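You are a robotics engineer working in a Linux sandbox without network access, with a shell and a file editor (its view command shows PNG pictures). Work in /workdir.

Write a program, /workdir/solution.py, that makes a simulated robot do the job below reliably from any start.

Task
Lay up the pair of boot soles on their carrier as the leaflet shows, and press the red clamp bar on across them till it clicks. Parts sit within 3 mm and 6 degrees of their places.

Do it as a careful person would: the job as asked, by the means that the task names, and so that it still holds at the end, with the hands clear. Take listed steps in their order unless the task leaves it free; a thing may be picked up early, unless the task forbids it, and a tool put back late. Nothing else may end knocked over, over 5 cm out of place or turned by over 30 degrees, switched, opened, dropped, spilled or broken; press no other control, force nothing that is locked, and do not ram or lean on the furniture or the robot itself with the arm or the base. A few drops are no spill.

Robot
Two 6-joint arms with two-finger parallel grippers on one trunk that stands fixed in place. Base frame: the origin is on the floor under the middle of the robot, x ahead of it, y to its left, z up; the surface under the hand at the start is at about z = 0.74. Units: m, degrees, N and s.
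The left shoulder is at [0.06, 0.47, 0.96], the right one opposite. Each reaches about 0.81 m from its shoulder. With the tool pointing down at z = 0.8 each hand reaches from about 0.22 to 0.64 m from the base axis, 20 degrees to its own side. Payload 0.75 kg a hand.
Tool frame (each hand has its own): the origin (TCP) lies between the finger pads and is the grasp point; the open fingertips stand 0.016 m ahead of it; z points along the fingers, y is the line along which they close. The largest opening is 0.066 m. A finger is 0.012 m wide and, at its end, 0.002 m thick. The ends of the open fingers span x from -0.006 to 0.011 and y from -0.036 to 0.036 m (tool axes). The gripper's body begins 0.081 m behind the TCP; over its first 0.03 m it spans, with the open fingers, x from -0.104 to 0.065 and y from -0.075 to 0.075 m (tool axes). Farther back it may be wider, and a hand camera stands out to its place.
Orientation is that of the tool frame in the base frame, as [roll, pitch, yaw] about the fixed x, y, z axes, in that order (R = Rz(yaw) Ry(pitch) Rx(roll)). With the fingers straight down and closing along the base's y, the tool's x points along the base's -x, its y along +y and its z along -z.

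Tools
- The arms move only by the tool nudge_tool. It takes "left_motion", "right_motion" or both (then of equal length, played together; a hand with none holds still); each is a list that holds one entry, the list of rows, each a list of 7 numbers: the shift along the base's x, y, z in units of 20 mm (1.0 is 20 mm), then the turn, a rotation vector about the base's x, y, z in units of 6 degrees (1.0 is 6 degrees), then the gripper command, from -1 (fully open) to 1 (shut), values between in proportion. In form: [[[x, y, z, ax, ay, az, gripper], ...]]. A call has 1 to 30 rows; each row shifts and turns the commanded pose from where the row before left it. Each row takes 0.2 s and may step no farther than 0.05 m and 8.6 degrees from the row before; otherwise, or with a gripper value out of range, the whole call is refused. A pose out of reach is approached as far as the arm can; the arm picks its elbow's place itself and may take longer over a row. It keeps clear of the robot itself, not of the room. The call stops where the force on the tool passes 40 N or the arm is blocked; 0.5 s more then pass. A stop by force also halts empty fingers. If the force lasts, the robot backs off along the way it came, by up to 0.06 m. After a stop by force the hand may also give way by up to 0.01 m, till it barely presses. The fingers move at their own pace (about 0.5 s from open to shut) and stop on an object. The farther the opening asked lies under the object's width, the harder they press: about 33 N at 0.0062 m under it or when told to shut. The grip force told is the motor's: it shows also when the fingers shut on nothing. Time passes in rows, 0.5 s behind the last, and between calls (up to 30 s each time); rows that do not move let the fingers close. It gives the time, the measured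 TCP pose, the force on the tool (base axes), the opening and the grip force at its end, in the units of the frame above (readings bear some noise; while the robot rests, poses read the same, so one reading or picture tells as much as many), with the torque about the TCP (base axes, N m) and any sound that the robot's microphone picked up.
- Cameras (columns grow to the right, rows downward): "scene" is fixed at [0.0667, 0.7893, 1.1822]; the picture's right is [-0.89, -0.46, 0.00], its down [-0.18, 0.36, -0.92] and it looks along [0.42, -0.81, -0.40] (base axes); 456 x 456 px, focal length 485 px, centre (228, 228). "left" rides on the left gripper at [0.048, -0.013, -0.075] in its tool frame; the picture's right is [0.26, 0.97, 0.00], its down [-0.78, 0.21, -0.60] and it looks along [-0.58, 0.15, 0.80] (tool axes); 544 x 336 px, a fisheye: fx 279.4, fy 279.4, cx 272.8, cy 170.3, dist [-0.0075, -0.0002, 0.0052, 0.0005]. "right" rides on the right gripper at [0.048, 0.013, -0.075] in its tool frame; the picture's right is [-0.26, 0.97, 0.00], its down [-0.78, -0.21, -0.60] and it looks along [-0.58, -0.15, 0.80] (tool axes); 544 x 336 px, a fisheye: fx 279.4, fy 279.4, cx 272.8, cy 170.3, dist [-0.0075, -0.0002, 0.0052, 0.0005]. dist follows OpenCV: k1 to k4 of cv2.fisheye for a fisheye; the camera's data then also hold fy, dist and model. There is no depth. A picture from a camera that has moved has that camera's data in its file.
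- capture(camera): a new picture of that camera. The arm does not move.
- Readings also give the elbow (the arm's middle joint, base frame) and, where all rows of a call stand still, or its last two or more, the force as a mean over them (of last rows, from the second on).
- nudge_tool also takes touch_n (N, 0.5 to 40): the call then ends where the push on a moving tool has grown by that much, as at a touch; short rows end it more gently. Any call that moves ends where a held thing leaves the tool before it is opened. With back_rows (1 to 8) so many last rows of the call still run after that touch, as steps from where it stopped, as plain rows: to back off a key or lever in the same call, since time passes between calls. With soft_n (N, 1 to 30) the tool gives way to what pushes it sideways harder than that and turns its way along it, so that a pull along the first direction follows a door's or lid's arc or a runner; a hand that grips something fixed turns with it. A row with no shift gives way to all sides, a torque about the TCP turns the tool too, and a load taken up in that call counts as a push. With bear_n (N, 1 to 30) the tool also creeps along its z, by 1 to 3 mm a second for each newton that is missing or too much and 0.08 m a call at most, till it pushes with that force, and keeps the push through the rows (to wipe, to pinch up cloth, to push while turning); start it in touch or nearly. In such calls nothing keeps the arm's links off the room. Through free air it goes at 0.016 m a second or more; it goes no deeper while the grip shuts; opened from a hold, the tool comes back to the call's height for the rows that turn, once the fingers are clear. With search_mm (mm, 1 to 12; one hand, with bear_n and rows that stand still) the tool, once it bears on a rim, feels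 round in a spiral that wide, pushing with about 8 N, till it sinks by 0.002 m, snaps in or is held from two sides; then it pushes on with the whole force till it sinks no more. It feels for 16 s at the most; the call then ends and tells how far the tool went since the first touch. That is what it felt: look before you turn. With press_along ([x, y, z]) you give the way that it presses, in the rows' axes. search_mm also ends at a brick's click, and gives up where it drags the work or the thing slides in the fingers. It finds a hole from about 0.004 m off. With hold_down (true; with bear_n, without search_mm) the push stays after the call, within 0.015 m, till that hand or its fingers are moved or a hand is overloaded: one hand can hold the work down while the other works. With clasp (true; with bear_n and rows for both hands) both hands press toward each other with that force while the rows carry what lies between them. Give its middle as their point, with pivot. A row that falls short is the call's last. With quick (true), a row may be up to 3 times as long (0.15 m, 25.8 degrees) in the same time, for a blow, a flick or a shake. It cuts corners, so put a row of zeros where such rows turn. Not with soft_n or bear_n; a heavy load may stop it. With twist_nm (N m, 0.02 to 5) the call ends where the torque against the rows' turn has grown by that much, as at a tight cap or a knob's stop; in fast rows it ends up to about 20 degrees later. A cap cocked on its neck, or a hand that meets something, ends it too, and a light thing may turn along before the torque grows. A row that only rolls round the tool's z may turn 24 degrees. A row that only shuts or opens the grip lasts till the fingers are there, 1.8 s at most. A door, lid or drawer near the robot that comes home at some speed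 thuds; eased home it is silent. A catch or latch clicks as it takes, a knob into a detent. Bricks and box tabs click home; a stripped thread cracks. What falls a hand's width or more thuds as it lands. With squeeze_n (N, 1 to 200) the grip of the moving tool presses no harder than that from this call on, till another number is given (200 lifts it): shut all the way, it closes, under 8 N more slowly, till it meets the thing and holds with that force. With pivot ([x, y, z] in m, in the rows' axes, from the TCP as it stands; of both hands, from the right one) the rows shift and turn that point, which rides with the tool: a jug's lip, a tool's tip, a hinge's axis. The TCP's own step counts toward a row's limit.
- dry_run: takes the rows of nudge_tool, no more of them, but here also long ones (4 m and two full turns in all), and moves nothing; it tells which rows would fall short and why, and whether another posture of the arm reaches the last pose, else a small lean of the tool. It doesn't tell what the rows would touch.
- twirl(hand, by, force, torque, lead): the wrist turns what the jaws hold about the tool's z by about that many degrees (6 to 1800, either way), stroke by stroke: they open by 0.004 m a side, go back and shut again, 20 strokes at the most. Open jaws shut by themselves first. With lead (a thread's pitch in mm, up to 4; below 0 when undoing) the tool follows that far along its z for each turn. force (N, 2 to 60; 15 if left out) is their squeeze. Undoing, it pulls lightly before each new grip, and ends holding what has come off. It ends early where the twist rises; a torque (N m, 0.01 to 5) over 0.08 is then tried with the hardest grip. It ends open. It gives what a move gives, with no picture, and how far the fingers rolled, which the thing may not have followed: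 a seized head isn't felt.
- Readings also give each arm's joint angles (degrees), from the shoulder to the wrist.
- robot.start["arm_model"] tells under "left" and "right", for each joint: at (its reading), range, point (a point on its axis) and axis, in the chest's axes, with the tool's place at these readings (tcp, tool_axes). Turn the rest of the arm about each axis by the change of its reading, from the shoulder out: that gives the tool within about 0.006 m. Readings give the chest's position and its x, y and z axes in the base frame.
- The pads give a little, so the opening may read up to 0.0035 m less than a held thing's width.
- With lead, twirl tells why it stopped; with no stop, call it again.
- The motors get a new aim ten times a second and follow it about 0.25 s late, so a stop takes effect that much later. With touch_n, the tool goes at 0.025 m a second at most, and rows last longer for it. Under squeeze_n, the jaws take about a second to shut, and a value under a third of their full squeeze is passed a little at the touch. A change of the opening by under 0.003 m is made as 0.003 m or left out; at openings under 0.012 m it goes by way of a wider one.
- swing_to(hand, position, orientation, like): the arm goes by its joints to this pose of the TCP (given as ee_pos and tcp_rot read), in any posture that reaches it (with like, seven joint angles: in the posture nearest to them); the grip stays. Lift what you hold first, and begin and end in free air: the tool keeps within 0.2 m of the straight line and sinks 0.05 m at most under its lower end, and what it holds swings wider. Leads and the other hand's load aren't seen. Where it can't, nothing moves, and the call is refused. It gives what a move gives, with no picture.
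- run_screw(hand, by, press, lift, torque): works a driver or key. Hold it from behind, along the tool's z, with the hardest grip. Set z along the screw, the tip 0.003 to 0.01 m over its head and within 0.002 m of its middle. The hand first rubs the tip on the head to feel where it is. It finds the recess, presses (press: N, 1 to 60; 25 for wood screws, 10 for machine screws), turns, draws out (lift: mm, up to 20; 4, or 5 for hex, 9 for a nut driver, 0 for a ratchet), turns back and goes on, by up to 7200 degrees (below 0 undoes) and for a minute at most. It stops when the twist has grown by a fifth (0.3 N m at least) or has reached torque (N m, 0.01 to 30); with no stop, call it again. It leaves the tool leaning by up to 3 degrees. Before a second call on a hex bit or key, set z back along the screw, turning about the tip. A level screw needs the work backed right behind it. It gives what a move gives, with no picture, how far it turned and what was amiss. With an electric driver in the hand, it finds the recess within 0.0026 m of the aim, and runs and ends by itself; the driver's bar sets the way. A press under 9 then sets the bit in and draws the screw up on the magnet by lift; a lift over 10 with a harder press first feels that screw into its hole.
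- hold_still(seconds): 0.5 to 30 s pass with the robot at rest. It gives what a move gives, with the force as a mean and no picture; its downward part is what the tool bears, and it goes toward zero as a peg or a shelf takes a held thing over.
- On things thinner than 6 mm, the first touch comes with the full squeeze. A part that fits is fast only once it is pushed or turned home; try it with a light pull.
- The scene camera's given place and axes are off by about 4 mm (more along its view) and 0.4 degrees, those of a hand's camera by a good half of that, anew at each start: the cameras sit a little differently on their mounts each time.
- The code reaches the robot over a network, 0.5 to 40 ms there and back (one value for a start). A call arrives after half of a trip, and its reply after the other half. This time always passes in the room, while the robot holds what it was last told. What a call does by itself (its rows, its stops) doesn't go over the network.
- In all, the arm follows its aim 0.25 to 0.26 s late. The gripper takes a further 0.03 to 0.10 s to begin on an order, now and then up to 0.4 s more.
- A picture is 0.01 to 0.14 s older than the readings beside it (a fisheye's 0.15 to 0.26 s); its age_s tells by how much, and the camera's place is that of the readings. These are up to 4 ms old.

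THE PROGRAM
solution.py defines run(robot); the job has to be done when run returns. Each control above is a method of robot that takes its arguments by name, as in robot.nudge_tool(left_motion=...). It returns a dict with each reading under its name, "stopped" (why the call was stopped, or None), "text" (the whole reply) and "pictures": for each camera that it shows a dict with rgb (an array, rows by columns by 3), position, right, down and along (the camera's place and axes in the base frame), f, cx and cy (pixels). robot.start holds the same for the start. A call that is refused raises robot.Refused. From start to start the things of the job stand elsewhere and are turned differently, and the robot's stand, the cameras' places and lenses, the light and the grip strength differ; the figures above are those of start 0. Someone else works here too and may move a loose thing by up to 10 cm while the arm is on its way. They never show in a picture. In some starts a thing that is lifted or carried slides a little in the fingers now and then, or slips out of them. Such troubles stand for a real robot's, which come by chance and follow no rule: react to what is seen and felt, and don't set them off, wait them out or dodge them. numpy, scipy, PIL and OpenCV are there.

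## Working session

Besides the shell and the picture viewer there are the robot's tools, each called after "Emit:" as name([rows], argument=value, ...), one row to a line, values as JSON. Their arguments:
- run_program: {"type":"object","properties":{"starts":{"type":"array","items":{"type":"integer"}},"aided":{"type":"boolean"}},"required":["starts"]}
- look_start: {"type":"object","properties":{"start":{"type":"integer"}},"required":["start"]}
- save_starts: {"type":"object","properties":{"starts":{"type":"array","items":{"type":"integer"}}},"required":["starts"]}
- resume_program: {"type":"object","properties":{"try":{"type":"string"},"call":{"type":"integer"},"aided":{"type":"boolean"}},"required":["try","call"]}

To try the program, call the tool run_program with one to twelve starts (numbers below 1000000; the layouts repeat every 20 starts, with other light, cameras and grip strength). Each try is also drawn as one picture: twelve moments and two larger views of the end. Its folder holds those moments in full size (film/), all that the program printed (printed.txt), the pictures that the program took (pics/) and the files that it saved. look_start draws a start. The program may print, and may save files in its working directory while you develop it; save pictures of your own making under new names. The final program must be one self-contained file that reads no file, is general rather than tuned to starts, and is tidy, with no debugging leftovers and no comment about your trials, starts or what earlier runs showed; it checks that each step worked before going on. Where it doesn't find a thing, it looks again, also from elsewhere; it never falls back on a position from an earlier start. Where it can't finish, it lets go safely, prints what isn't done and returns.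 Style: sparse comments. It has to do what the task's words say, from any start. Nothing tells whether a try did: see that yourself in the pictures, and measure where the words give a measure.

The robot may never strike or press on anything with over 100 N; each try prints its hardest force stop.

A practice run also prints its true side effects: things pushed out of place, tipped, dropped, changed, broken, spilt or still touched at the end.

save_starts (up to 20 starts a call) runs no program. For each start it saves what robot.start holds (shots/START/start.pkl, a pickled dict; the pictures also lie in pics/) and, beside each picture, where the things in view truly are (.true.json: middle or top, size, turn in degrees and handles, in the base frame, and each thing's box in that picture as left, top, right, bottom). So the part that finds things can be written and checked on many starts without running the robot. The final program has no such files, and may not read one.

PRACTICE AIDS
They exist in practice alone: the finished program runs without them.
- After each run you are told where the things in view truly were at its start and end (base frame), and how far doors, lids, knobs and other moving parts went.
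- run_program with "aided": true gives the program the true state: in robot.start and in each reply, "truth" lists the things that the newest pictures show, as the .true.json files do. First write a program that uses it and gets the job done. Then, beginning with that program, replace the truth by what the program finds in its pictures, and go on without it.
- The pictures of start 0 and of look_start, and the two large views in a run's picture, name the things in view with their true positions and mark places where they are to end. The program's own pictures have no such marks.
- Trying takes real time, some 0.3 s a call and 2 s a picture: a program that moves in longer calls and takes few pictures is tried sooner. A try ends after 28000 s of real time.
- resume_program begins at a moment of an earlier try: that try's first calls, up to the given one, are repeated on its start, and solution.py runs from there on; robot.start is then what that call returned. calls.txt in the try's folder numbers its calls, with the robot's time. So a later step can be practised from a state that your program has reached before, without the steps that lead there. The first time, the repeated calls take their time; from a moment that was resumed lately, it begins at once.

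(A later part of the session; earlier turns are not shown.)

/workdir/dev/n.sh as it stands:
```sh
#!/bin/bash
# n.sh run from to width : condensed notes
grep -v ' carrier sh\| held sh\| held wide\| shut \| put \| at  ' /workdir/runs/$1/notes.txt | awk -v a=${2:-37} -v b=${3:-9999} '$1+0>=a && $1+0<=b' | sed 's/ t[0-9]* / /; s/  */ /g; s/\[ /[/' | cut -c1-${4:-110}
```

```bash
cd /workdir; python3 dev/s.py '034*' | sed 's/<\([0-9]*\) there is no way to take the [a-z ]*>/<\1 noway>/g' | fold -w 230; python3 dev/fin.py '034*' | cut -c1-150; dev/n.sh 034_start264 120 260 130 | grep -v "dry" | head -60
```

```text
== 034_start247
36 lehecu l10 p1. | 62 rihecu r10 p1. | 90 lesh l15 p4. | 140 rish r10 p1. | 172 lefopa l20 p1. | 200 rifopa r20 p2. | 227 leheco l10 p1. | 248 riheco r10 p1. | 270 letogu l25 p2. | 300 ritogu r20 p1 r30 p1........... | 356 lein r
-10 p1 l0 p1. | 399 riin l-10 p1 r0 p1... | 452 clba r15 p1. | 473 reach 15 25 {479 snap} 30.
== 034_start260
36 lehecu l10 p1. | 61 rihecu r10 p1. | 81 lesh l15 p1. | 106 rish r10 p2. | 140 lefopa l25 p1. | 161 rifopa r25 p1. | 184 leheco l10 p1. | 207 riheco r10 p4. | 248 letogu l35 p1. | 269 ritogu r35 p4.......... i[2.6 -0.5 0.0 w0.8]
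 | 323 lein r-15 p1 l0 p2. | 374 riin l-15 p1 r0 p1... | 428 clba r25 r15 p2. | 469 reach 15 25 {477 snap} 30.
== 034_start261
 | 36 reach | 40 post | 47 lehecu l10 l10 p1. | 80 rihecu r10 p1. | 104 lesh l20 p1. | 129 rish r10 p1. | 154 lefopa l35 p1. | 179 rifopa r25 p1. | 205 leheco l10 p2. | 237 riheco r10 p1. | 259 letogu l35 p1 l40 p1. | 305 ritogu r
45 p3...... i[0.7 0.2 3.0 w0.9].... | 361 lein r-20 p4. | 427 riin l40 p1 r0 p1... | 488 clba r15 p1. | 511 reach 15 {516 snap} 25.
== 034_start262
36 lehecu l10 p1. | 57 rihecu r10 p1. | 85 lesh l15 p1. | 117 rish r10 p1. | 137 lefopa l25 p2. | 186 rifopa r25 p1. | 208 leheco l10 p3. | 249 riheco r10 p7. | 319 letogu l35 p1. | 342 ritogu r40 p1.......... i[2.6 -1.1 -0.6 w0.8
] | 380 lein r20 p1 l5 p1. | 428 riin l20 p1 r5 p1 i[3.4 1.5 7.2 w0.8]... | 493 clba r20 p1. | 516 reach 15 {524 snap} 25.
== 034_start263
36 lehecu l10 p1. | 56 rihecu r10 p7 i[-0.6 2.3 3.6 w0.8] i[-0.8 2.0 3.5 w0.8] <122 the right heel cushion does not sit in its place> l10 <135 the fingers missed the right heel cushion> l10 p1. | 161 lesh l15 p1. | 186 rish r35 p3
. | 238 lefopa l10 p1. | 260 rifopa r15 p1 r40 p2. | 309 leheco l10 p1. | 330 riheco r10 p1. | 356 letogu l20 p1. | 377 ritogu r35 p1. i[0.2 0.6 2.5 w0.9].... i[0.3 0.0 2.3 w0.8]... i[3.2 -0.3 -2.0 w0.8] | 416 lein r30 p1 l0 p1. |
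 459 riin l-10 p1... | 498 clba r30 p1. | 522 reach 15 {529 snap} 25.
== 034_start264
36 lehecu l10 p2. | 67 rihecu r10 p2. | 96 lesh l15 p3 <137 SLIP>. | 152 rish r10(26.7) <165 the fingers missed the right shank> r20(26.0) | 179 reach l-30(33.3) l-30(34.9) l-40(32.6) <290 noway> l45(9.7) l35(12.6) l45(14.7) l40(1
7.7) l-40(20.5) <375 noway> l40(17.4) l20(9.1) l-45(21.9) l40(20.2) l-30(42.7) <543 noway> l-55(inf) <559 noway> l-40(23.2) l-40(26.8) l45(18.0) l-50(26.0) <623 the fingers missed the right shank> l45(37.9) l40(23.8) l-50(26.9) l4
0(24.9) l40(26.8) <708 noway>
== 034_start265
36 lehecu l10 p1. | 58 rihecu r10 p1. | 80 lesh l10 p1. | 103 rish r15 p5. | 179 lefopa l20 p2. | 215 rifopa r35 p1. | 236 leheco l10 p2. | 261 riheco r10 p8 <339 the right heel counter does not go in> r10 p1. | 363 letogu l25 p1.
 | 384 ritogu r40 p1........... | 424 lein r15 p1 l0 p1. | 471 riin l-20 p1... | 511 clba r30 p1. | 534 reach 15 {541 snap} 25.
== 034_start266
 | 38 reach | 44 post | 51 lehecu l10 p1. | 74 rihecu r10 p1. | 103 lesh l10 p7. | 184 rish r20 p7. | 278 lefopa l25 p1. | 307 rifopa r25(12.5) p1 r10(18.3) p1 r15(18.3) p1 r15(18.6) p1 r10(19.9) p1 <391 the right forefoot pad can
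not be brought to its place> r45 p1. | 413 leheco l10 p1. | 441 riheco r10 p1. | 465 letogu l35 p1. | 488 ritogu r-40(18.2) p1 r45 p1.......... i[2.5 -0.2 -1.0 w0.8] | 544 lein r40(32.5) p1 l10 p1. | 588 riin l0 p1 l35 p1. | 626 r
each | 630 post.. | 652 clba l-55(inf) <662 noway> l-55(inf) <674 noway> l-55(inf) <686 noway> l-55(inf) <698 noway> l-55(inf) <710 noway> l-55(inf) <722 noway> l-55(inf) <734 noway> l-55(inf) <746 noway>
== 034_start269
36 lehecu l10 p1. | 58 rihecu r10 p1. | 78 lesh l15 p1. | 107 rish r10 p1. | 133 lefopa l25 p1. | 164 rifopa r25 p1. | 192 leheco l10 p1. | 215 riheco r10 p1. | 239 letogu l35 p1. | 262 ritogu r20 p1 r35 p2.......... i[3.7 -0.1 0.
3 w0.7] | 323 lein r-15 p1 l0 p1. | 364 riin l-15 p1 r5 p1... | 425 clba r25 p1. | 450 reach 15 25 {458 snap} 30.
== 034_start270
36 lehecu l10 p1. | 65 rihecu r10 p5. | 129 lesh l15 p5. | 203 rish r15 p7. | 285 lefopa l25 p1. | 307 rifopa r35 p4. | 375 leheco l10 p1. | 398 riheco r15 p4. | 443 letogu l30 p2. | 475 ritogu r20 p1 r40 p1. i[-1.1 -1.6 7.3 w0.9]
.......... | 537 lein r20 p1 l5 p1. | 586 riin l-20 p2... | 636 clba r30 p1. | 656 reach 15 {663 snap} 25.
== 034_start273
 | 36 reach | 40 post | 47 lehecu l10 p1. | 67 rihecu r10 p1. | 94 lesh l15 l15 p1. | 144 rish r10 p4. | 188 lefopa l30 p1. | 215 rifopa r30 p1. | 244 leheco l10 p1. | 268 riheco r10 p1. | 294 letogu l40 p2. | 324 ritogu r25 p1 r4
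0 p1...... i[0.9 -2.1 -2.8 w0.9]... i[2.6 -1.1 -1.0 w0.8] | 385 lein r25(10.3) p1 l0 p1. | 433 riin l35 p1 r0 p1 i[1.9 2.3 6.3 w0.9] i[2.4 2.3 5.7 w0.8] <483 the right insole does not sit in its place> r0 p1.... | 528 clba r20 p1.
 | 551 reach 15 25 {557 snap} 30.
== 034_start277
 | 36 reach | 40 post | 47 lehecu l10 p1. | 69 rihecu r10 p1. | 97 lesh l25 p2. | 134 rish r10 p2. | 171 lefopa l25(9.5) p1 l40 p5. | 245 rifopa r25 p1. | 269 leheco l10 p6. | 332 riheco r10 p4. | 373 letogu l45 p1. | 395 ritogu r
40 p1 i[-1.0 1.0 2.3 w0.7]..... i[0.7 0.3 2.1 w0.8].... | 434 lein r0 p1 r35 p2. | 491 riin l40(11.0) p1 r0 p1. | 537 reach | 541 post.. | 563 clba r30 p4. | 611 reach 15 25 {617 snap} 30.
034_start247 
034_start260 
034_start261 rgua(-1.0 2.0 0.0 y2 t0 @524) lins(-2.1 -1.0 0.0 y0 t0 @524)
034_start262 
034_start263 
034_start264 rsha MISSING lpad MISSING rpad MISSING lcou MISSING rcou MISSING lgua MISSING rgua MISSING lins MISSING rins MISSING  bar MISSING
034_start265 
034_start266  bar MISSING
034_start269 
034_start270 
034_start273 
034_start277 
127 poke [1.32 -0.69 0.21 1.42 6.77 6.87 4.3 ]
132 poke [1.97 -2.57 -0.1 3.26 5.77 7.36 1. ]
137 TEXT stopped in row 8 (left hand): the held thing left the tool; the commanded pose is now the measured one 
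137 TROUBLE the left arm stopped: stopped in row 8 (left hand): the held thing left the tool; the commanded pose is now the measur
146 left shank sh0.92 n330 [-0.93 1.17 11.33 0.69 0.57 -2.35 0.92 0.9 ]
146 left shank sh0.92 n330 [1.45 -1.25 -5.44 0.67 0.55 -2.35 0.92 0.87]
146 left shank sh0.84 n330 [-14.19 1.01 10.98 0.55 1.09 -2.51 0.84 1.22]
150 left shank sh0.82 n220 [-0.1 -0.45 -0.88 -0.64 -0.52 0.15 0.82 0.05]
150 left shank sh0.65 n220 [0.42 -1.19 -0.28 1.33 0.1 -0.36 0.65 91.37]
150 left shank sh0.83 n220 [0.12 -0.54 -0.27 -0.78 0.11 -0.07 0.83 0.79]
150 inspect [0.12 -0.54 -0.27 -0.78 0.11 -0.07 0.83]
152 plan right shank right 26.7 10
155 right shank sh0.87 n102 [-0.31 0.54 0.95 -0.19 -0.05 0.11 0.87 0.43]
165 TROUBLE the fingers missed the right shank
167 plan right shank right 26.0 20
169 right shank sh0.36 n66 [4.03 -8.64 -0.15 -0.01 0.02 -4.44 0.36 0.02]
175 right shank sh0.91 n120 [-0.23 -4.32 7.52 -0.32 0.48 0.01 0.91 0.58]
175 right shank sh0.85 n124 [4.47 -4.46 7.12 -0.17 0.2 0.24 0.85 0.26]
179 right shank sh0.72 n110 [-0.13 1.12 0.91 -0.04 -0.11 0.25 0.72 0.52]
179 right shank sh0.87 n114 [-0.4 1.03 -4.08 -0.18 -0.21 -0.05 0.87 89.46]
179 reach right 13.797922947664006 0.13778142698323848 0
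209 right shank sh0.51 n182 [3.33 -2.5 5.08 0.17 0.25 0.81 0.51 0.3 ]
209 right shank sh0.65 n182 [-4.48 2.56 8.24 0.51 0.16 -0.49 0.56 0.54]
209 right shank sh0.52 n171 [4.21 -4.74 2.5 0.03 -0.15 6.74 0.52 0.16]
213 right shank sh0.51 n220 [3.99 6.24 -0.75 -0.08 -0.19 -6.36 0.51 0.45]
213 right shank sh0.49 n220 [-1.26 -3.15 -3.42 -0.26 -0.16 2.31 0.49 89.79]
215 right shank sh0.45 n330 [0.05 1.86 -0.12 -0.46 -0.08 -2.18 0.45 0.17]
215 right shank sh0.52 n312 [-2.62 0.36 1.81 0.18 0.17 4.88 0.52 23.27]
215 plan right shank left 33.3 -30
218 right shank sh0.35 n110 [3.4 6.36 -0.04 -0.03 -0.09 3.58 0.35 23.34]
224 right shank sh0.56 n318 [1.53 2.82 2.63 -0.08 -0.33 1.49 0.56 0.34]
224 right shank sh0.47 n323 [-0.94 2.43 1.38 -0.19 -0.37 -3.96 0.47 0.42]
224 right shank sh0.49 n330 [1.77 2.52 1.94 -0.65 0.35 -0.41 0.49 0.73]
229 right shank sh0.53 n220 [-0.79 0.95 0.84 -0.29 -0.12 -1.27 0.53 0.58]
229 right shank sh0.41 n220 [-0.11 1.99 3.28 -0.09 0.13 2.52 0.41 90.33]
231 right shank sh0.50 n330 [3.33 -0.29 -0.65 0.06 0.51 1.63 0.5 0.32]
231 right shank sh0.50 n322 [-1.89 1.92 0.42 -0.1 0.44 2.06 0.5 28.47]
253 right shank sh0.48 n185 [2.17 -2.62 3.98 0.05 -0.24 4.79 0.48 0.25]
253 right shank sh0.56 n149 [4.17 -4.62 -1.46 0.01 -0.05 -4.78 0.56 0.06]
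253 right shank sh0.49 n171 [0.52 -0.96 2.91 -0.18 0.53 4.99 0.49 0.56]
257 right shank sh0.43 n220 [2.47 0.69 0.89 0.05 -0.04 -1.3 0.43 0.11]
257 right shank sh0.36 n220 [-0.41 -1.74 0.37 -0.42 -0.05 -2.01 0.36 90.26]
259 right shank sh0.41 n330 [0.74 0.17 0.29 0.22 0.36 -0.07 0.41 0.39]
259 right shank sh0.50 n330 [-0.45 -1.47 -0.48 0.08 -0.24 4.61 0.5 21.32]
259 plan right shank left 34.9 -30
```

```bash
cd /workdir && ls && wc -l src/*.py && cat src/f_plan.py
```

```text
build.sh
dev
kin0.py
pics
runs
shots
solution.py
src
start0
v
  140 src/a_geom.py
   97 src/b_arm.py
  251 src/c_shapes.py
  288 src/d_vision.py
   24 src/e_colour.py
  213 src/f_plan.py
  366 src/g_job.py
  381 src/h_lay.py
 1760 total


# ---------------------------------------------------------------- room for the hand


def cloud(cells, spacing):
    """Points along the edges and diagonals of convex cells."""
    P = []
    for cell in cells:
        a, b = (cell[k] for k in np.triu_indices(len(cell), 1))
        P.append((a + (b - a) * np.linspace(0, 1, 40)[:, None, None]).reshape(-1, 3))
    P = np.vstack(P)
    return P[np.unique(np.round(P / spacing), axis=0, return_index=True)[1]]


def box(x, y, z):
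    return np.stack(np.meshgrid(x, y, z), -1).reshape(-1, 3).astype(float)


FINGER = np.vstack([WEDGE, cloud([WEDGE], 6), cloud([BOSS], 16)])
BODY = [box((-20, 20), (-75, 75), (-81, -111)), box((30, 66), (-35, 35), (-68, -111)),
        box((-104, -60), (-25, 25), (-93, -111))]
BODY = np.vstack(BODY + [cloud(BODY, 22)])


def hand_points(opening):
    return np.vstack(fingers(FINGER, opening) + [BODY])


def leaning(lean):
    """Poses of the tool that lean sideways with the lowest corner of the fingers at z = 0."""
    return shift(z=5 * abs(np.sin(np.radians(lean)))) @ turn(1, lean) @ DOWN @ shift(*-FINGERTIP)


class Relief:
    """Height of whatever stands at each spot, from polygons with their heights."""
    CELL, CORNER, SIZE = 2, np.array([-200, -900]), (900, 640)

    def __init__(self, patches, ground):
        self.maps = {0: np.full(self.SIZE, ground, np.float32)}
        for height, polygon in sorted(patches, key=lambda patch: patch[0]):
            corners = ((polygon[:, :2] - self.CORNER) / self.CELL * 16).astype(np.int32)
            cv2.fillPoly(self.maps[0], [corners], float(max(height, ground)), 8, 4)

    def clearance(self, X, margin=0):
        """How far the lowest of some points lies over all that is within a margin of it."""
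        if margin not in self.maps:
            self.maps[margin] = grown(self.maps[0], margin // self.CELL)
        j, i = np.moveaxis(np.rint((X[..., :2] - self.CORNER) / self.CELL).astype(int), -1, 0)
        return (X[..., 2] - self.maps[margin][i.clip(0, self.SIZE[0] - 1), j.clip(0, self.SIZE[1] - 1)]).min(-1)


def patches(cells, T):
    placed = [apply(T, cell).astype(np.float32) for cell in cells]
    return [(P[:, 2].max(), cv2.convexHull(P[:, :2].copy())[:, 0]) for P in placed]


def fixtures(carrier, desk):
    """The carrier, and room left for the leaflet and other things that lie behind and beside the boards."""
    inner = CARRIER.sole - normals(CARRIER.sole) * 3.5
    rim = np.vstack([CARRIER.sole, CARRIER.sole[:1], inner[:1], inner[::-1]])
    own = [(z, P * [1, side]) for side in (1, -1) for z, P in ((FLOOR, CARRIER.sole), (RIM, rim))]
    own += [(PLATE, trapezoid(330, 270, 270, 1, 200)), (POST + 1, circle(9.5, 16)), (PIN, circle(4.5, 12))]
    strip = lambda x, y0, y1: np.array([(x, y0), (900, y0), (900, y1), (x, y1)])
    others = [(760 + 1.3 * k, strip(235 + k, -300, 200)) for k in range(0, 180, 15)] + [(790, strip(235, -700, 700))]
    others += [(815, strip(-300, 530 * side, 900 * side)) for side in (1, -1)]
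    return [(z + T[2, 3], apply(T, lifted(P, 0))) for T, flat in ((carrier, own), (desk, others)) for z, P in flat]


def spacers(part):
    """The two blocks that an insole lies on at first."""
    return [(SPACERS, apply(part.pose, lifted(trapezoid(26, 46, 46, 1, 40) + [x, 4 * part.side], 0))) for x in (-88, 80)]


def strain(hand, T):
    """How near a pose of the tool takes the joints to their limits; infinite where it is out of reach."""
    _, upper, elbow, forearm, pitch, roll = np.moveaxis(ik(hand, T)[0], -1, 0)
    near = np.array([ramp(upper, 55, 67), ramp(elbow - KINK, 40, 10), ramp(abs(forearm), 80, 150),
                     ramp(pitch, 30, 10), ramp(pitch, 105, 120), ramp(abs(roll), 148, 168)])
    return np.where((near >= 1).any(0), np.inf, (near ** 2).sum(0))


def awkwardness(hand, tools, opening, relief):
    """Cost of working at each of some poses of the tool."""
    cost = strain(hand, tools) + strain(hand, shift(z=45) @ tools)
    able = np.isfinite(cost)
    X = apply(tools[able], hand_points(opening))
    body = relief.clearance(X[:, -len(BODY):], 14)
    tight, loose = np.minimum(relief.clearance(X, 2), body), relief.clearance(X, 6)
    cost[able] += np.select([tight < -16, tight < -1.5], [np.inf, 12 - tight], ramp(loose, 0, -6)) + 2 * ramp(body, 15, 0)
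    return cost


# ---------------------------------------------------------------- the parts and how to hold them

# colour, width between the fingers, depth of the seat, play in it, turns that leave the part alike
KINDS = {
    'heel cushion': ('blue', 38, 6, 1.0, range(0, 360, 15)),
    'shank': ('yellow', 18, 6, 1.1, (0, 180)),
    'forefoot pad': ('orange', 55, 6, 1.0, (0,)),
    'heel counter': ('white', 3, 6, 1.6, (0,)),
    'toe guard': ('black', 3, 6, 1.6, (0,)),
    'insole': ('teal', 57, 0, 1.5, (0,)),
    'clamp bar': ('red', 24, PIN - POST, 2.0, (0, 180)),
}
# where the left insole's waist can lie, with the insole across both soles between the post and the walls
CROSSINGS = [(-47, -10, 89), (-46, 0, 89), (-45, 10, 89), (-45, 20, 89), (-45, 40, 87), (-46, 60, 87),
             (45, 0, -91), (47, -20, -89)]
# spots on the left board, from the carrier's middle
BOARD_SPOTS = [(-70, 195), (0, 195), (-60, 235), (0, 235), (60, 235), (-60, 285), (0, 285)]


def pinches(kind, side, shape):
    """Frames whose y is a line to close along and whose origin is for the lowest corner of the fingers, with their costs."""
    if isinstance(shape, Wall):
        found = []
        for k in range(6, 43, 3):
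            n, z = np.r_[shape.normal[k], 0], max(shape.height[k] - 15, 12)
            up, along = unit(n * shape.flare + [0, 0, 1]), np.cross([0, 0, 1], n)
            frame = pose(np.c_[along, np.cross(up, along), up], np.r_[shape.base[k], z] + n * shape.flare * z)
            found.append((frame, ((k - 24) / 24) ** 2))
        return found
    slanted = [(level(17.5 - 17.6 * np.tan(np.radians(abs(yaw))), 0, 3.9, yaw), (yaw / 18) ** 2)
               for yaw in (-24, -17, -10, 10, 17, 24)]
    return {
        'heel cushion': [(level(0, 0, 4.6, yaw), 0) for yaw in range(0, 180, 15)],
        'shank': [(level(x, 0, 4.6, 0), (x / 25) ** 2) for x in range(-30, 31, 10)],
        'forefoot pad': [(level(0, 0, 4.6, 90), 0)] + slanted,
        'insole': [(level(x, y * side, z, yaw * side), yaw / 10 + (z == 0))
                   for x, y, yaw in ((-22, 5.6, 0), (-34, 5.1, 3)) for z in (0, -2.7)],
        'clamp bar': [(level(x, 0, 4, 0), (x / 45) ** 2) for x in range(-60, 61, 20)],
    }[kind]


def in_sight(hand, X, opening):
    """Which points in the tool's frame its camera sees past the fingers."""
    eye, c = mount(hand)[:3, 3], unit(apply(inv(mount(hand)), X))
    framed = (abs(unit(c[..., :2]) * np.arccos(c[..., 2:])) < [0.9, 0.56]).all(-1)
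    front = np.cross(WEDGE[4] - WEDGE[1], [0, 1, 0])
    way = (WEDGE[1] - eye) @ front / ((X - eye) @ front)
    _, y, z = np.moveaxis(eye + (X - eye) * way[..., None], -1, 0)
    return framed & ~((0 < way) & (way < 1) & (0 < abs(y) - opening / 2) & (abs(y) - opening / 2 < 11 - 0.45 * z))


class Part:
    def __init__(self, kind, side):
        self.kind, self.side = kind, side
        self.name = {1: 'left ', -1: 'right ', 0: ''}[side] + kind
        self.shape = SHAPES.get(self.name) or SHAPES[kind]
        self.colour, self.width, self.depth, self.play, self.turns = KINDS[kind]
        self.opening = min(self.width + 15, 66)
        self.stout = kind in ('heel cushion', 'shank', 'forefoot pad', 'clamp bar')
        self.place = place(kind, side)
        self.pose, self.seated, self.fumbles = None, False, 0
        self.grasps, self.costs = self.ways_to_hold()

    def ways_to_hold(self):
        """Poses of the tool in the part's frame. Those cost least that give the hand's camera a full view from above."""
        frames, costs = map(np.array, zip(*pinches(self.kind, self.side, self.shape)))
        k, flip, lean = (a.ravel() for a in np.meshgrid(range(len(frames)), (0, 180), np.arange(-55, 46, 5)))
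        tools = frames[k] @ turn(2, flip) @ shift(-0.1 * lean) @ leaning(lean)
        gap = self.width + (3 if self.width > 5 else -3)
        shown = np.array([in_sight(hand, apply(inv(tools), self.shape.points), gap).mean(1) for hand in SIDE])
        cost = costs[k] + ((lean - 20) / 40) ** 2 + (lean / 45) ** 2 + 2 * (1 - shown) ** 2
        cost += 6 * ramp(lean, 10, -10) * (self.depth > 0)
        free = Relief(patches(self.shape.cells, np.eye(4)), -99).clearance(apply(tools, hand_points(self.opening)), 2) > 0
        return tools[free], cost[:, free]

    def shun(self, grasp):
        apart = norm(self.grasps[:, :3, 3] - grasp[:3, 3]) + 40 * norm(self.grasps[:, :3, 0] - grasp[:3, 0])
        self.costs = self.costs + 1.5 * ramp(apart, 30, 5)

    def places(self, carrier):
        return carrier @ self.place @ turn(2, np.array(self.turns))


def stations(part, carrier, desk, relief):
    """Free spots where a part can be put down to be taken anew: on a board, or, for an insole, across the soles."""
    def top(T, margin):
        return -relief.clearance(apply(T, lifted(np.vstack([part.shape.points, part.shape.inside])[:, :2], 0)), margin)

    T = np.array([level(x, y * side, 0, yaw) for side in (1, -1) for x, y in BOARD_SPOTS for yaw in range(0, 360, 30)])
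    T = T @ shift(*-part.shape.centre[:2])
    T = shift(z=BOARD) @ desk @ T[(top(desk @ T, 8) < BOARD + 2) & (abs(apply(T, part.shape.foot)[..., 1]).min(1) > 160)]
    if part.kind == 'insole':
        x, y, yaw = np.transpose(CROSSINGS)
        across = carrier @ level(x, y * part.side, 0, yaw * part.side) @ shift(22, -5.6 * part.side)
        T = np.vstack([T, shift(z=top(across, 0)) @ across])
    return T[T[:, 2, 3] < POST]


def plan(part, carrier, desk, relief, held=None, aside=False):
    """The cheapest hand and grasp, and where to take the part with them: to its place, or to a station on the way there."""
    def costs(poses, hands=SIDE, grasps=part.grasps, own=part.costs / 2):
        tools = (poses[:, None] @ grasps).reshape(-1, 4, 4)
        each = [awkwardness(hand, tools, part.opening, relief).reshape(len(poses), len(grasps)) for hand in hands]
        return np.stack(each, 1) + own

    goals, slack = part.places(carrier), shift(z=5 if held else 1.5)
    lands = slack @ goals
    first = ([held[0]], held[1][None], 0) if held else (list(SIDE), part.grasps, part.costs / 2)
    start = 0 if held else costs(part.pose[None])
    total = start + costs(lands, *first) + 100 * aside
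    if total.min() > 4.5 + 2 * bool(held):
        halts = stations(part, carrier, desk, relief)
        take, leave = costs(halts), costs(slack @ halts)
        onward = (take + costs(lands).min(0)).min((1, 2), initial=np.inf) + 3
        second = (leave + onward[:, None, None]).min(0, initial=np.inf)
        onward = np.minimum(onward, (take + second).min((1, 2), initial=np.inf) + 3)
        total = np.vstack([total, start + (costs(slack @ halts, *first) if held else leave) + onward[:, None, None]])
        goals = np.vstack([goals, halts])
    goal, hand, grasp = np.unravel_index(total.argmin(), total.shape)
    return total.min(), first[0][hand], first[1][grasp], goals[goal], goal < len(lands)
```

```bash
cd /workdir && cat src/h_lay.py
```

```text
# ---------------------------------------------------------------- the job


class Job(Bench):
    shaken = clicked = False
    reviewed = None
    drawn = np.zeros(2)

    def plan(self, part, *options):
        """The room left for the things around the boards is cut down only where there is no other way."""
        for daring in (0, 25, 50):
            choice = plan(part, self.cal.carrier(), self.cal.desk(), self.relief(part, daring), *options)
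            if np.isfinite(choice[0]):
                break
        return choice

    def approach(self, part):
        """Choose hand and grasp, and measure the part anew from just over it. Gives None if it sits in its place."""
        sought = []
        for _ in range(5):
            if part.pose is None:
                self.find(part)
            if part.seated:
                return None
            if part.stout and 60 < tilt(part.pose) < 120:
                self.topple(part)
                continue
            cost, hand, grasp, _, _ = self.plan(part)
            note('plan', None, None, None, None, (part.name, hand, round(cost, 1), round(np.degrees(np.arctan2(grasp[2, 0], -grasp[2, 2])))))  #dbg
            if np.isinf(cost):
                self.find(part)
                break
            self.use(hand)
            before = part.pose
            self.arms[hand].set_grip(66)
            over = shift(z=45) @ grasp if grasp[2, 0] > 0 else grasp @ shift(z=45 / grasp[2, 2])
            self.travel(hand, ik(hand, before @ over)[0])
            view = self.look(hand)
            moved = [other for other in self.known(part) if other not in sought and self.gone(other, view)]
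            sought += moved
            for other in moved:
                note('GONE', None, None, None, None, other.name)  #dbg
                self.find(other)
            if moved:
                continue
            fit = self.refine(part, [view], before, 8)
            # a part that lies tilted can seem nearer than it is
            if (apply(fit.T, part.shape.centre) - apply(before, part.shape.centre))[2] > 4.5:
                fit = self.refine(part, [view], before, 8, 0.05)
            if fit.worth < 0.5:
                part.shun(grasp)
                self.find(part)
                continue
            part.pose = fit.T @ turn(2, (heading(before) - heading(fit.T)) * (len(part.turns) > 2))
            if tilt(part.pose) < 3.5:
                part.pose = levelled(part.pose, part.shape.centre)
            if norm(gap_between(part.pose @ grasp, before @ grasp)[:3]) < 12:
                return hand, grasp
        raise Trouble(f'there is no way to take the {part.name}')

    def pick(self, part, hand, grasp):
        grasp = shift(z=-min(part.fumbles, 2)) @ grasp
        arm, goal, tip = self.arms[hand], part.pose @ grasp, shift(*FINGERTIP)
        arm.jaws(part.opening)
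        above = part.shape.centre[2] * 2 + 12 - apply(grasp, FINGERTIP)[2]
        self.line(hand, part.pose @ shift(z=above) @ grasp, goal, free=True)
        lift = 0
        for _ in range(3 * (part.width > 5)):
            high = (self.tool(hand) @ tip - goal @ tip)[2, 3]
            if -2.2 < high < 1.1:
                break
            lift -= 0.5 * np.clip(high, -3, 3)
            self.line(hand, shift(z=9) @ goal, shift(z=lift) @ goal)
        note('at', None, None, None, None, gap_between(self.tool(hand) @ tip, goal @ tip))  #dbg
        off = gap_between(inv(goal @ tip) @ self.tool(hand) @ tip, np.eye(4))
        part.fumbles += 1
        arm.jaws(0)
        note('shut', None, None, None, None, (arm.opening, arm.reply[hand + '_gripper_force']))  #dbg
        if not max(0.7 * part.width - 4, 0.5) < arm.opening < part.width + 6:
            self.let_go(hand, part.opening)
            raise Trouble(f'the fingers missed the {part.name}')
        self.hold, part.fumbles = Hold(part, arm, grasp @ shift(off[0], 0, off[2])), 0
        self.line(hand, shift(z=25) @ self.tool(hand), free=True)
        self.look(hand)

    def descend(self, seat, brink, sink, tolerance):
        """Bring the held part straight down over a pose. Strokes that stop short of the brink show how far the arm strays."""
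        hold, hand, foot = self.hold, self.hold.hand, self.hold.shape.foot
        middle = shift(*hold.part.shape.centre[:2])
        lies = lambda: inv(seat) @ self.tool(hand) @ inv(hold.grasp)
        for stroke in range(6):
            if stroke:
                self.line(hand, shift(z=max(brink + 12 - lies()[2, 3], 5)) @ self.tool(hand))
            stop = seat @ middle @ level(*hold.aim + [0, 0, brink + 4, 0]) @ inv(middle) @ hold.grasp
            self.line(hand, shift(z=max(lies()[2, 3] - brink - 7, 3)) @ stop, stop)
            miss = np.r_[(inv(middle) @ lies() @ middle)[:3, 3] - [0, 0, brink + 4], heading(lies())]
            note('dry', None, None, None, None, miss)  #dbg
            change = -miss.clip(-3, 3) * [0.7, 0.7, 0.4, 0.7]
            hold.aim += change
            if norm((apply(lies(), foot) - foot)[:, :2]).max() < tolerance + 0.1 * stroke:
                break
        self.run_through(hand, shift(z=(sink - brink - 4 + change[2]) * np.array([0.35, 0.65, 0.9, 1])) @ stop, False, True)

    def lower(self, goal, final):
        """Set the held part down at a pose in the carrier's frame, trying anew while it lands on the brink of its seat.

        Tells whether it may be let go there."""
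        hold, hand, part = self.hold, self.hold.hand, self.hold.part
        relief, target, ways = self.relief(part), self.cal.carrier() @ goal, circle(1, 24).T
        fingers_touch = -relief.clearance(apply(target @ hold.grasp, hand_points(part.opening)), 2)
        depth = part.depth * final
        sink = np.clip(fingers_touch, -0.5, 3) if not depth else {'clamp bar': 2, 'forefoot pad': 1.5}.get(part.kind, 0.5)
        hover = max(depth + 10, 6 - relief.clearance(apply(target, part.shape.points), 6))
        self.travel(hand, ik(hand, shift(z=hover) @ target @ hold.grasp)[0])
        hold.aim[:] = 0
        for attempt in range(7):
            if attempt:
                self.line(hand, shift(z=max(depth + 10 - foot[:, 2].min(), 8)) @ self.tool(hand))
            before = self.look(hand)
            if len(part.turns) > 2:
                goal = goal @ turn(2, heading(inv(before.carrier @ goal) @ part.pose))
            probe = shift(*circle(part.play, 5)[2 * attempt % 5] * (attempt > 1) * bool(depth))
            self.descend(before.carrier @ goal @ probe, depth, sink, 0.55 * part.play if final else 9)
            self.cal.loosen(0.5)
            view = self.look(hand)
            if final and before.lost and view.lost:
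                raise Trouble('the carrier is not seen where it was')
            foot = apply(inv(view.carrier @ goal) @ part.pose, hold.shape.foot)
            overhang = ((foot[:, :2] @ ways).max(0) - (part.shape.foot[:, :2] @ ways).max(0)).max()
            note('poke', None, None, None, None, np.r_[foot.mean(0)[:2] - hold.shape.foot.mean(0)[:2], heading(inv(view.carrier @ goal) @ part.pose), overhang, foot[:, 2].min(), foot[:, 2].max(), self.arms[hand].force[2]])  #dbg
            highest, mean = foot[:, 2].max(), foot[:, 2].mean()
            down = highest < depth - 1.2 and mean < depth + sink - 3.1 if depth else mean < sink + 5
            if not final or down and overhang < part.play + 1.5 * bool(depth) + 0.2 * attempt:
                return True
        return part.kind != 'clamp bar' and (part.width > 5 or highest < 7.5)

    def let_go(self, hand, opening):
        """Fingers that are wedged between a part and its pocket shut again and rise a little before they open."""
        arm = self.arms[hand]
        arm.rest()
        arm.jaws(opening)
        for _ in range(3):
            if arm.opening > opening - 5:
                break
            arm.jaws(0)
            self.line(hand, shift(z=3) @ self.tool(hand))
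            arm.jaws(opening)
        self.hold = None
        self.line(hand, shift(z=45) @ self.tool(hand), free=True)
        self.arms[hand].jaws(66)
        self.cal.loosen(1)

    def put(self):
        """Take the held part to its place or to a station; tells whether it was left at its place."""
        hand, part = self.hold.hand, self.hold.part
        for aside in (False, True):
            cost, _, _, goal, final = self.plan(part, (hand, self.hold.grasp), aside)
            note('put', None, None, None, None, (round(cost, 1), final))  #dbg
            if np.isfinite(cost) and self.lower(inv(self.cal.carrier()) @ goal, final):
                self.let_go(hand, part.opening)
                if aside and not final:
                    raise Trouble(f'the {part.name} does not go in')
                return final
        raise Trouble(f'there is no way to put the {part.name} down')

    def inspect(self, hand, part):
        views = [self.look(hand)]
        for _ in range(2):
            views.append(self.another_view(hand, apply(part.pose, part.shape.centre), 190, views))
            fit = self.judge(part, [view for view in views if view.located] or views)
            part.pose = fit.T
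            if part.seated:
                return
        if fit.worth <= 0.5:
            self.find(part)

    def lay(self, part):
        """Take a part to its place, by way of stations if need be. Grasps that did not lead there are avoided next time."""
        for leg in range(5):
            choice = self.approach(part)
            if choice is None:
                return
            hand, grasp = choice
            try:
                self.pick(part, hand, grasp)
                if self.put():
                    self.inspect(hand, part)
                    if not part.seated:
                        raise Trouble(f'the {part.name} does not sit in its place')
                elif leg:
                    part.shun(grasp)
            except Trouble:
                part.shun(grasp)
                raise
        if not part.seated:
            raise Trouble(f'the {part.name} cannot be brought to its place')

    def review(self):
        """Look over both soles for parts that have been knocked out of place since."""
        for hand in sorted(SIDE, key=lambda hand: hand != self.busy):
            self.use(hand)
            side, views = SIDE[hand], []
            for x in (-50, 50, 0):
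                views.append(self.another_view(hand, apply(self.cal.carrier(), [x, 65 * side, FLOOR]), 240, views))
            for part in self.parts:
                if part.seated and part.side == side:
                    if self.mostly_shown(part, views):
                        self.judge(part, views)
                    if not part.seated:
                        self.inspect(hand, part)

    def reach(self, spots, opening, yaws=range(0, 360, 15)):
        """Bring a hand over the handiest of some spots in the carrier's frame. Gives the hand and the tool's pose there."""
        k, yaw, lean = (a.ravel() for a in np.meshgrid(range(len(spots)), yaws, np.arange(-40, 41, 5)))
        tools = level(*np.array(spots)[k].T, yaw) @ leaning(lean)
        placed = self.cal.carrier() @ shift(z=2) @ tools
        costs = np.array([awkwardness(hand, placed, opening, self.relief()) + (lean / 20) ** 2 for hand in SIDE])
        side, k = np.unravel_index(costs.argmin(), costs.shape)
        hand = list(SIDE)[side]
        note('reach', None, None, None, None, (hand, costs.min(), yaw[k], lean[k]))  #dbg
        if np.isinf(costs.min()):
            raise Trouble('a spot is out of reach')
        self.use(hand)
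        self.arms[hand].set_grip(opening)
        self.travel(hand, ik(hand, self.cal.carrier() @ shift(z=35) @ tools[k])[0])
        view = self.look(hand)
        if view.lost:
            raise Trouble('the carrier is not seen where it was')
        return hand, view.carrier @ tools[k]

    def topple(self, part):
        """Push over a part that stands on its edge, with the back of a finger that rises as it goes."""
        T = inv(self.cal.carrier()) @ part.pose
        middle, across = apply(T, part.shape.centre), unit(T[:2, 2]) * (part.shape.centre[2] + 13)
        spots = lifted(middle[:2] + [across, -across], apply(T, part.shape.points)[:, 2].max() - 12)
        hand, tool = self.reach(spots, 0, np.degrees(np.arctan2(across[1], across[0])) + [90, -90])
        way = unit((apply(part.pose, part.shape.centre) - apply(tool, FINGERTIP)) * [1, 1, 0])
        sweep = [shift(*ahead * way + [0, 0, up]) @ tool for ahead, up in ((6, 0), (20, 7), (30, 9), (30, 45))]
        self.line(hand, tool, *sweep)
        self.find(part)

    def slide_carrier(self, way):
        """Move the carrier by its post. The loaded arm falls some millimetres short."""
        start = self.cal.carrier()
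        hand, tool = self.reach([(0, 0, POST - 12)], 36)
        self.line(hand, tool, free=True)
        self.arms[hand].jaws(0)
        note('post', None, None, None, None, (way, self.arms[hand].opening))  #dbg
        if self.arms[hand].opening > 12:
            self.line(hand, shift(*way + 6 * unit(way)) @ self.tool(hand))
            moved = (self.tool(hand) - tool)[:2, 3]
            self.cal.loosen(5, shift(*moved) @ start)
            self.drawn = self.drawn + moved
        self.let_go(hand, 36)
        self.regain_carrier(hand)
        if (self.cal.carrier() - start)[:2, 3] @ unit(way) < norm(way) / 2:
            raise Trouble('the carrier has not come along')

    def place_carrier(self):
        """A carrier at the limit of reach is drawn nearer, and pushed most of the way back before the bar goes on."""
        *layers, bar = self.parts
        away = (self.cal.carrier() - self.cal.desk())[:2, 3]
        if not all(part.seated for part in layers):
            way = min(self.cal.carrier()[0, 3] - 508, 55 + min(away[0], self.drawn[0]))
            if way > 16:
                self.slide_carrier(np.array([-way, 0]))
        elif not bar.seated:
            # what someone else has moved it by is left as it is
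            own = away if norm(away - self.drawn) < 25 else self.drawn
            if norm(own) > 37:
                self.slide_carrier(22 * unit(own) - own)

    def press(self):
        """Push down beside the pin, harder and harder, till the click."""
        top = -self.relief().clearance(apply(self.cal.carrier(), [[0, 10, 0]]))
        hand, tool = self.reach([(0, y, top) for y in (-11, 11)], 0)
        arm = self.arms[hand]
        self.line(hand, shift(z=1) @ tool)
        way = unit(np.r_[0.3 * unit(shoulder(hand)[:2] - tool[:2, 3]), -1])
        arm.heard, arm.astray = '', True
        for force, rows in [(15, 4), (25, 5), (30, 8)] + [(None, 2)] * 4:
            if force:
                arm.nudge([[0, 0, 0, 0, 0, 0, 1]] * rows, bear_n=force, press_along=way.tolist())
            else:
                arm.nudge([[*(0.1 * way).tolist(), 0, 0, 0, 1]] * rows)
            note('pressed', None, None, None, None, (force, arm.force, gap_between(self.tool(hand) @ shift(*FINGERTIP), tool @ shift(*FINGERTIP))[:3], arm.heard))  #dbg
            self.clicked = 'snap' in arm.heard or 'click' in arm.heard
            if self.clicked or arm.reply['stopped']:
                break
        arm.withdraw()
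        arm.jaws(66)
        self.regain_carrier(hand)
        self.inspect(hand, self.parts[-1])
        if not self.clicked:
            raise Trouble('the clamp bar has not clicked')

    def free_hands(self):
        """Back off from any stop, and put what is held back where it was taken. Gives that part."""
        hold = self.hold
        if hold:
            hold.part.pose = self.tool(hold.hand) @ inv(hold.grasp)
        for arm in self.arms.values():
            if arm.astray:
                arm.withdraw()
        if hold and self.arms[hold.hand].opening > 0.5:
            self.travel(hold.hand, ik(hold.hand, shift(z=20) @ hold.origin @ hold.grasp)[0])
            self.line(hold.hand, shift(z=1.5) @ hold.origin @ hold.grasp)
            hold.part.pose = hold.origin
            self.let_go(hold.hand, hold.part.opening)
        self.hold = None
        return hold and hold.part

    def recover(self):
        dropped, before = self.free_hands(), self.cal.carrier()
        self.arms[self.busy].set_grip(66)
        if dropped:
            self.reviewed = None
            self.find(dropped)
        if any(self.cal.x):
            self.regain_carrier(self.busy)
        moved = norm((self.cal.carrier() - before)[:2, 3])
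        for part in self.known():
            if not part.seated and moved > 3 and self.from_place(part, part.pose) < min(moved, 20) + 6:
                self.inspect(self.busy, part)
        self.shaken = False

    def persist(self, tries, step, *arguments):
        for tries_left in reversed(range(tries)):
            try:
                if self.shaken:
                    self.recover()
                return step(*arguments)
            except (Trouble, self.robot.Refused) as trouble:
                note('TROUBLE', None, None, None, None, trouble)  #dbg
                self.shaken = True
                if not tries_left:
                    raise

    def advance(self):
        """Do the first thing that is still to do. The soles are looked over before the insoles and the bar go on."""
        part = next((part for part in self.parts if not part.seated), None)
        if self.clicked:
            return
        if part is None:
            self.press()
        elif part.kind in ('insole', 'clamp bar') and self.reviewed != part.kind:
            self.review()
            self.reviewed = part.kind
        else:
            self.lay(part)

    def work(self):
        for hand in SIDE:
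            self.arms[hand].sync(parked(hand))
        for views in [self.persist(3, self.survey, hand) for hand in SIDE]:
            self.take_stock(views)
        for part in self.parts:
            if part.pose is None:
                self.persist(3, self.find, part)
            self.blocks += spacers(part) * (part.kind == 'insole')
        for _ in range(40):
            with contextlib.suppress(Trouble):
                self.persist(2, self.place_carrier)
            self.persist(8, self.advance)
        self.use(None)


def run(robot):
    job = Job(robot)
    try:
        job.work()
    except (Trouble, robot.Refused) as trouble:
        print(f'Stopped: {trouble}.')
        with contextlib.suppress(Trouble, robot.Refused):
            job.free_hands()
            job.use(None)
    undone = [f'lay the {part.name}' for part in job.parts if not part.seated]
    undone += ['press the clamp bar on'] * (not job.clicked)
    print('Not done: ' + ', '.join(undone) if undone else 'Both soles are laid up and the clamp bar has clicked.')
```

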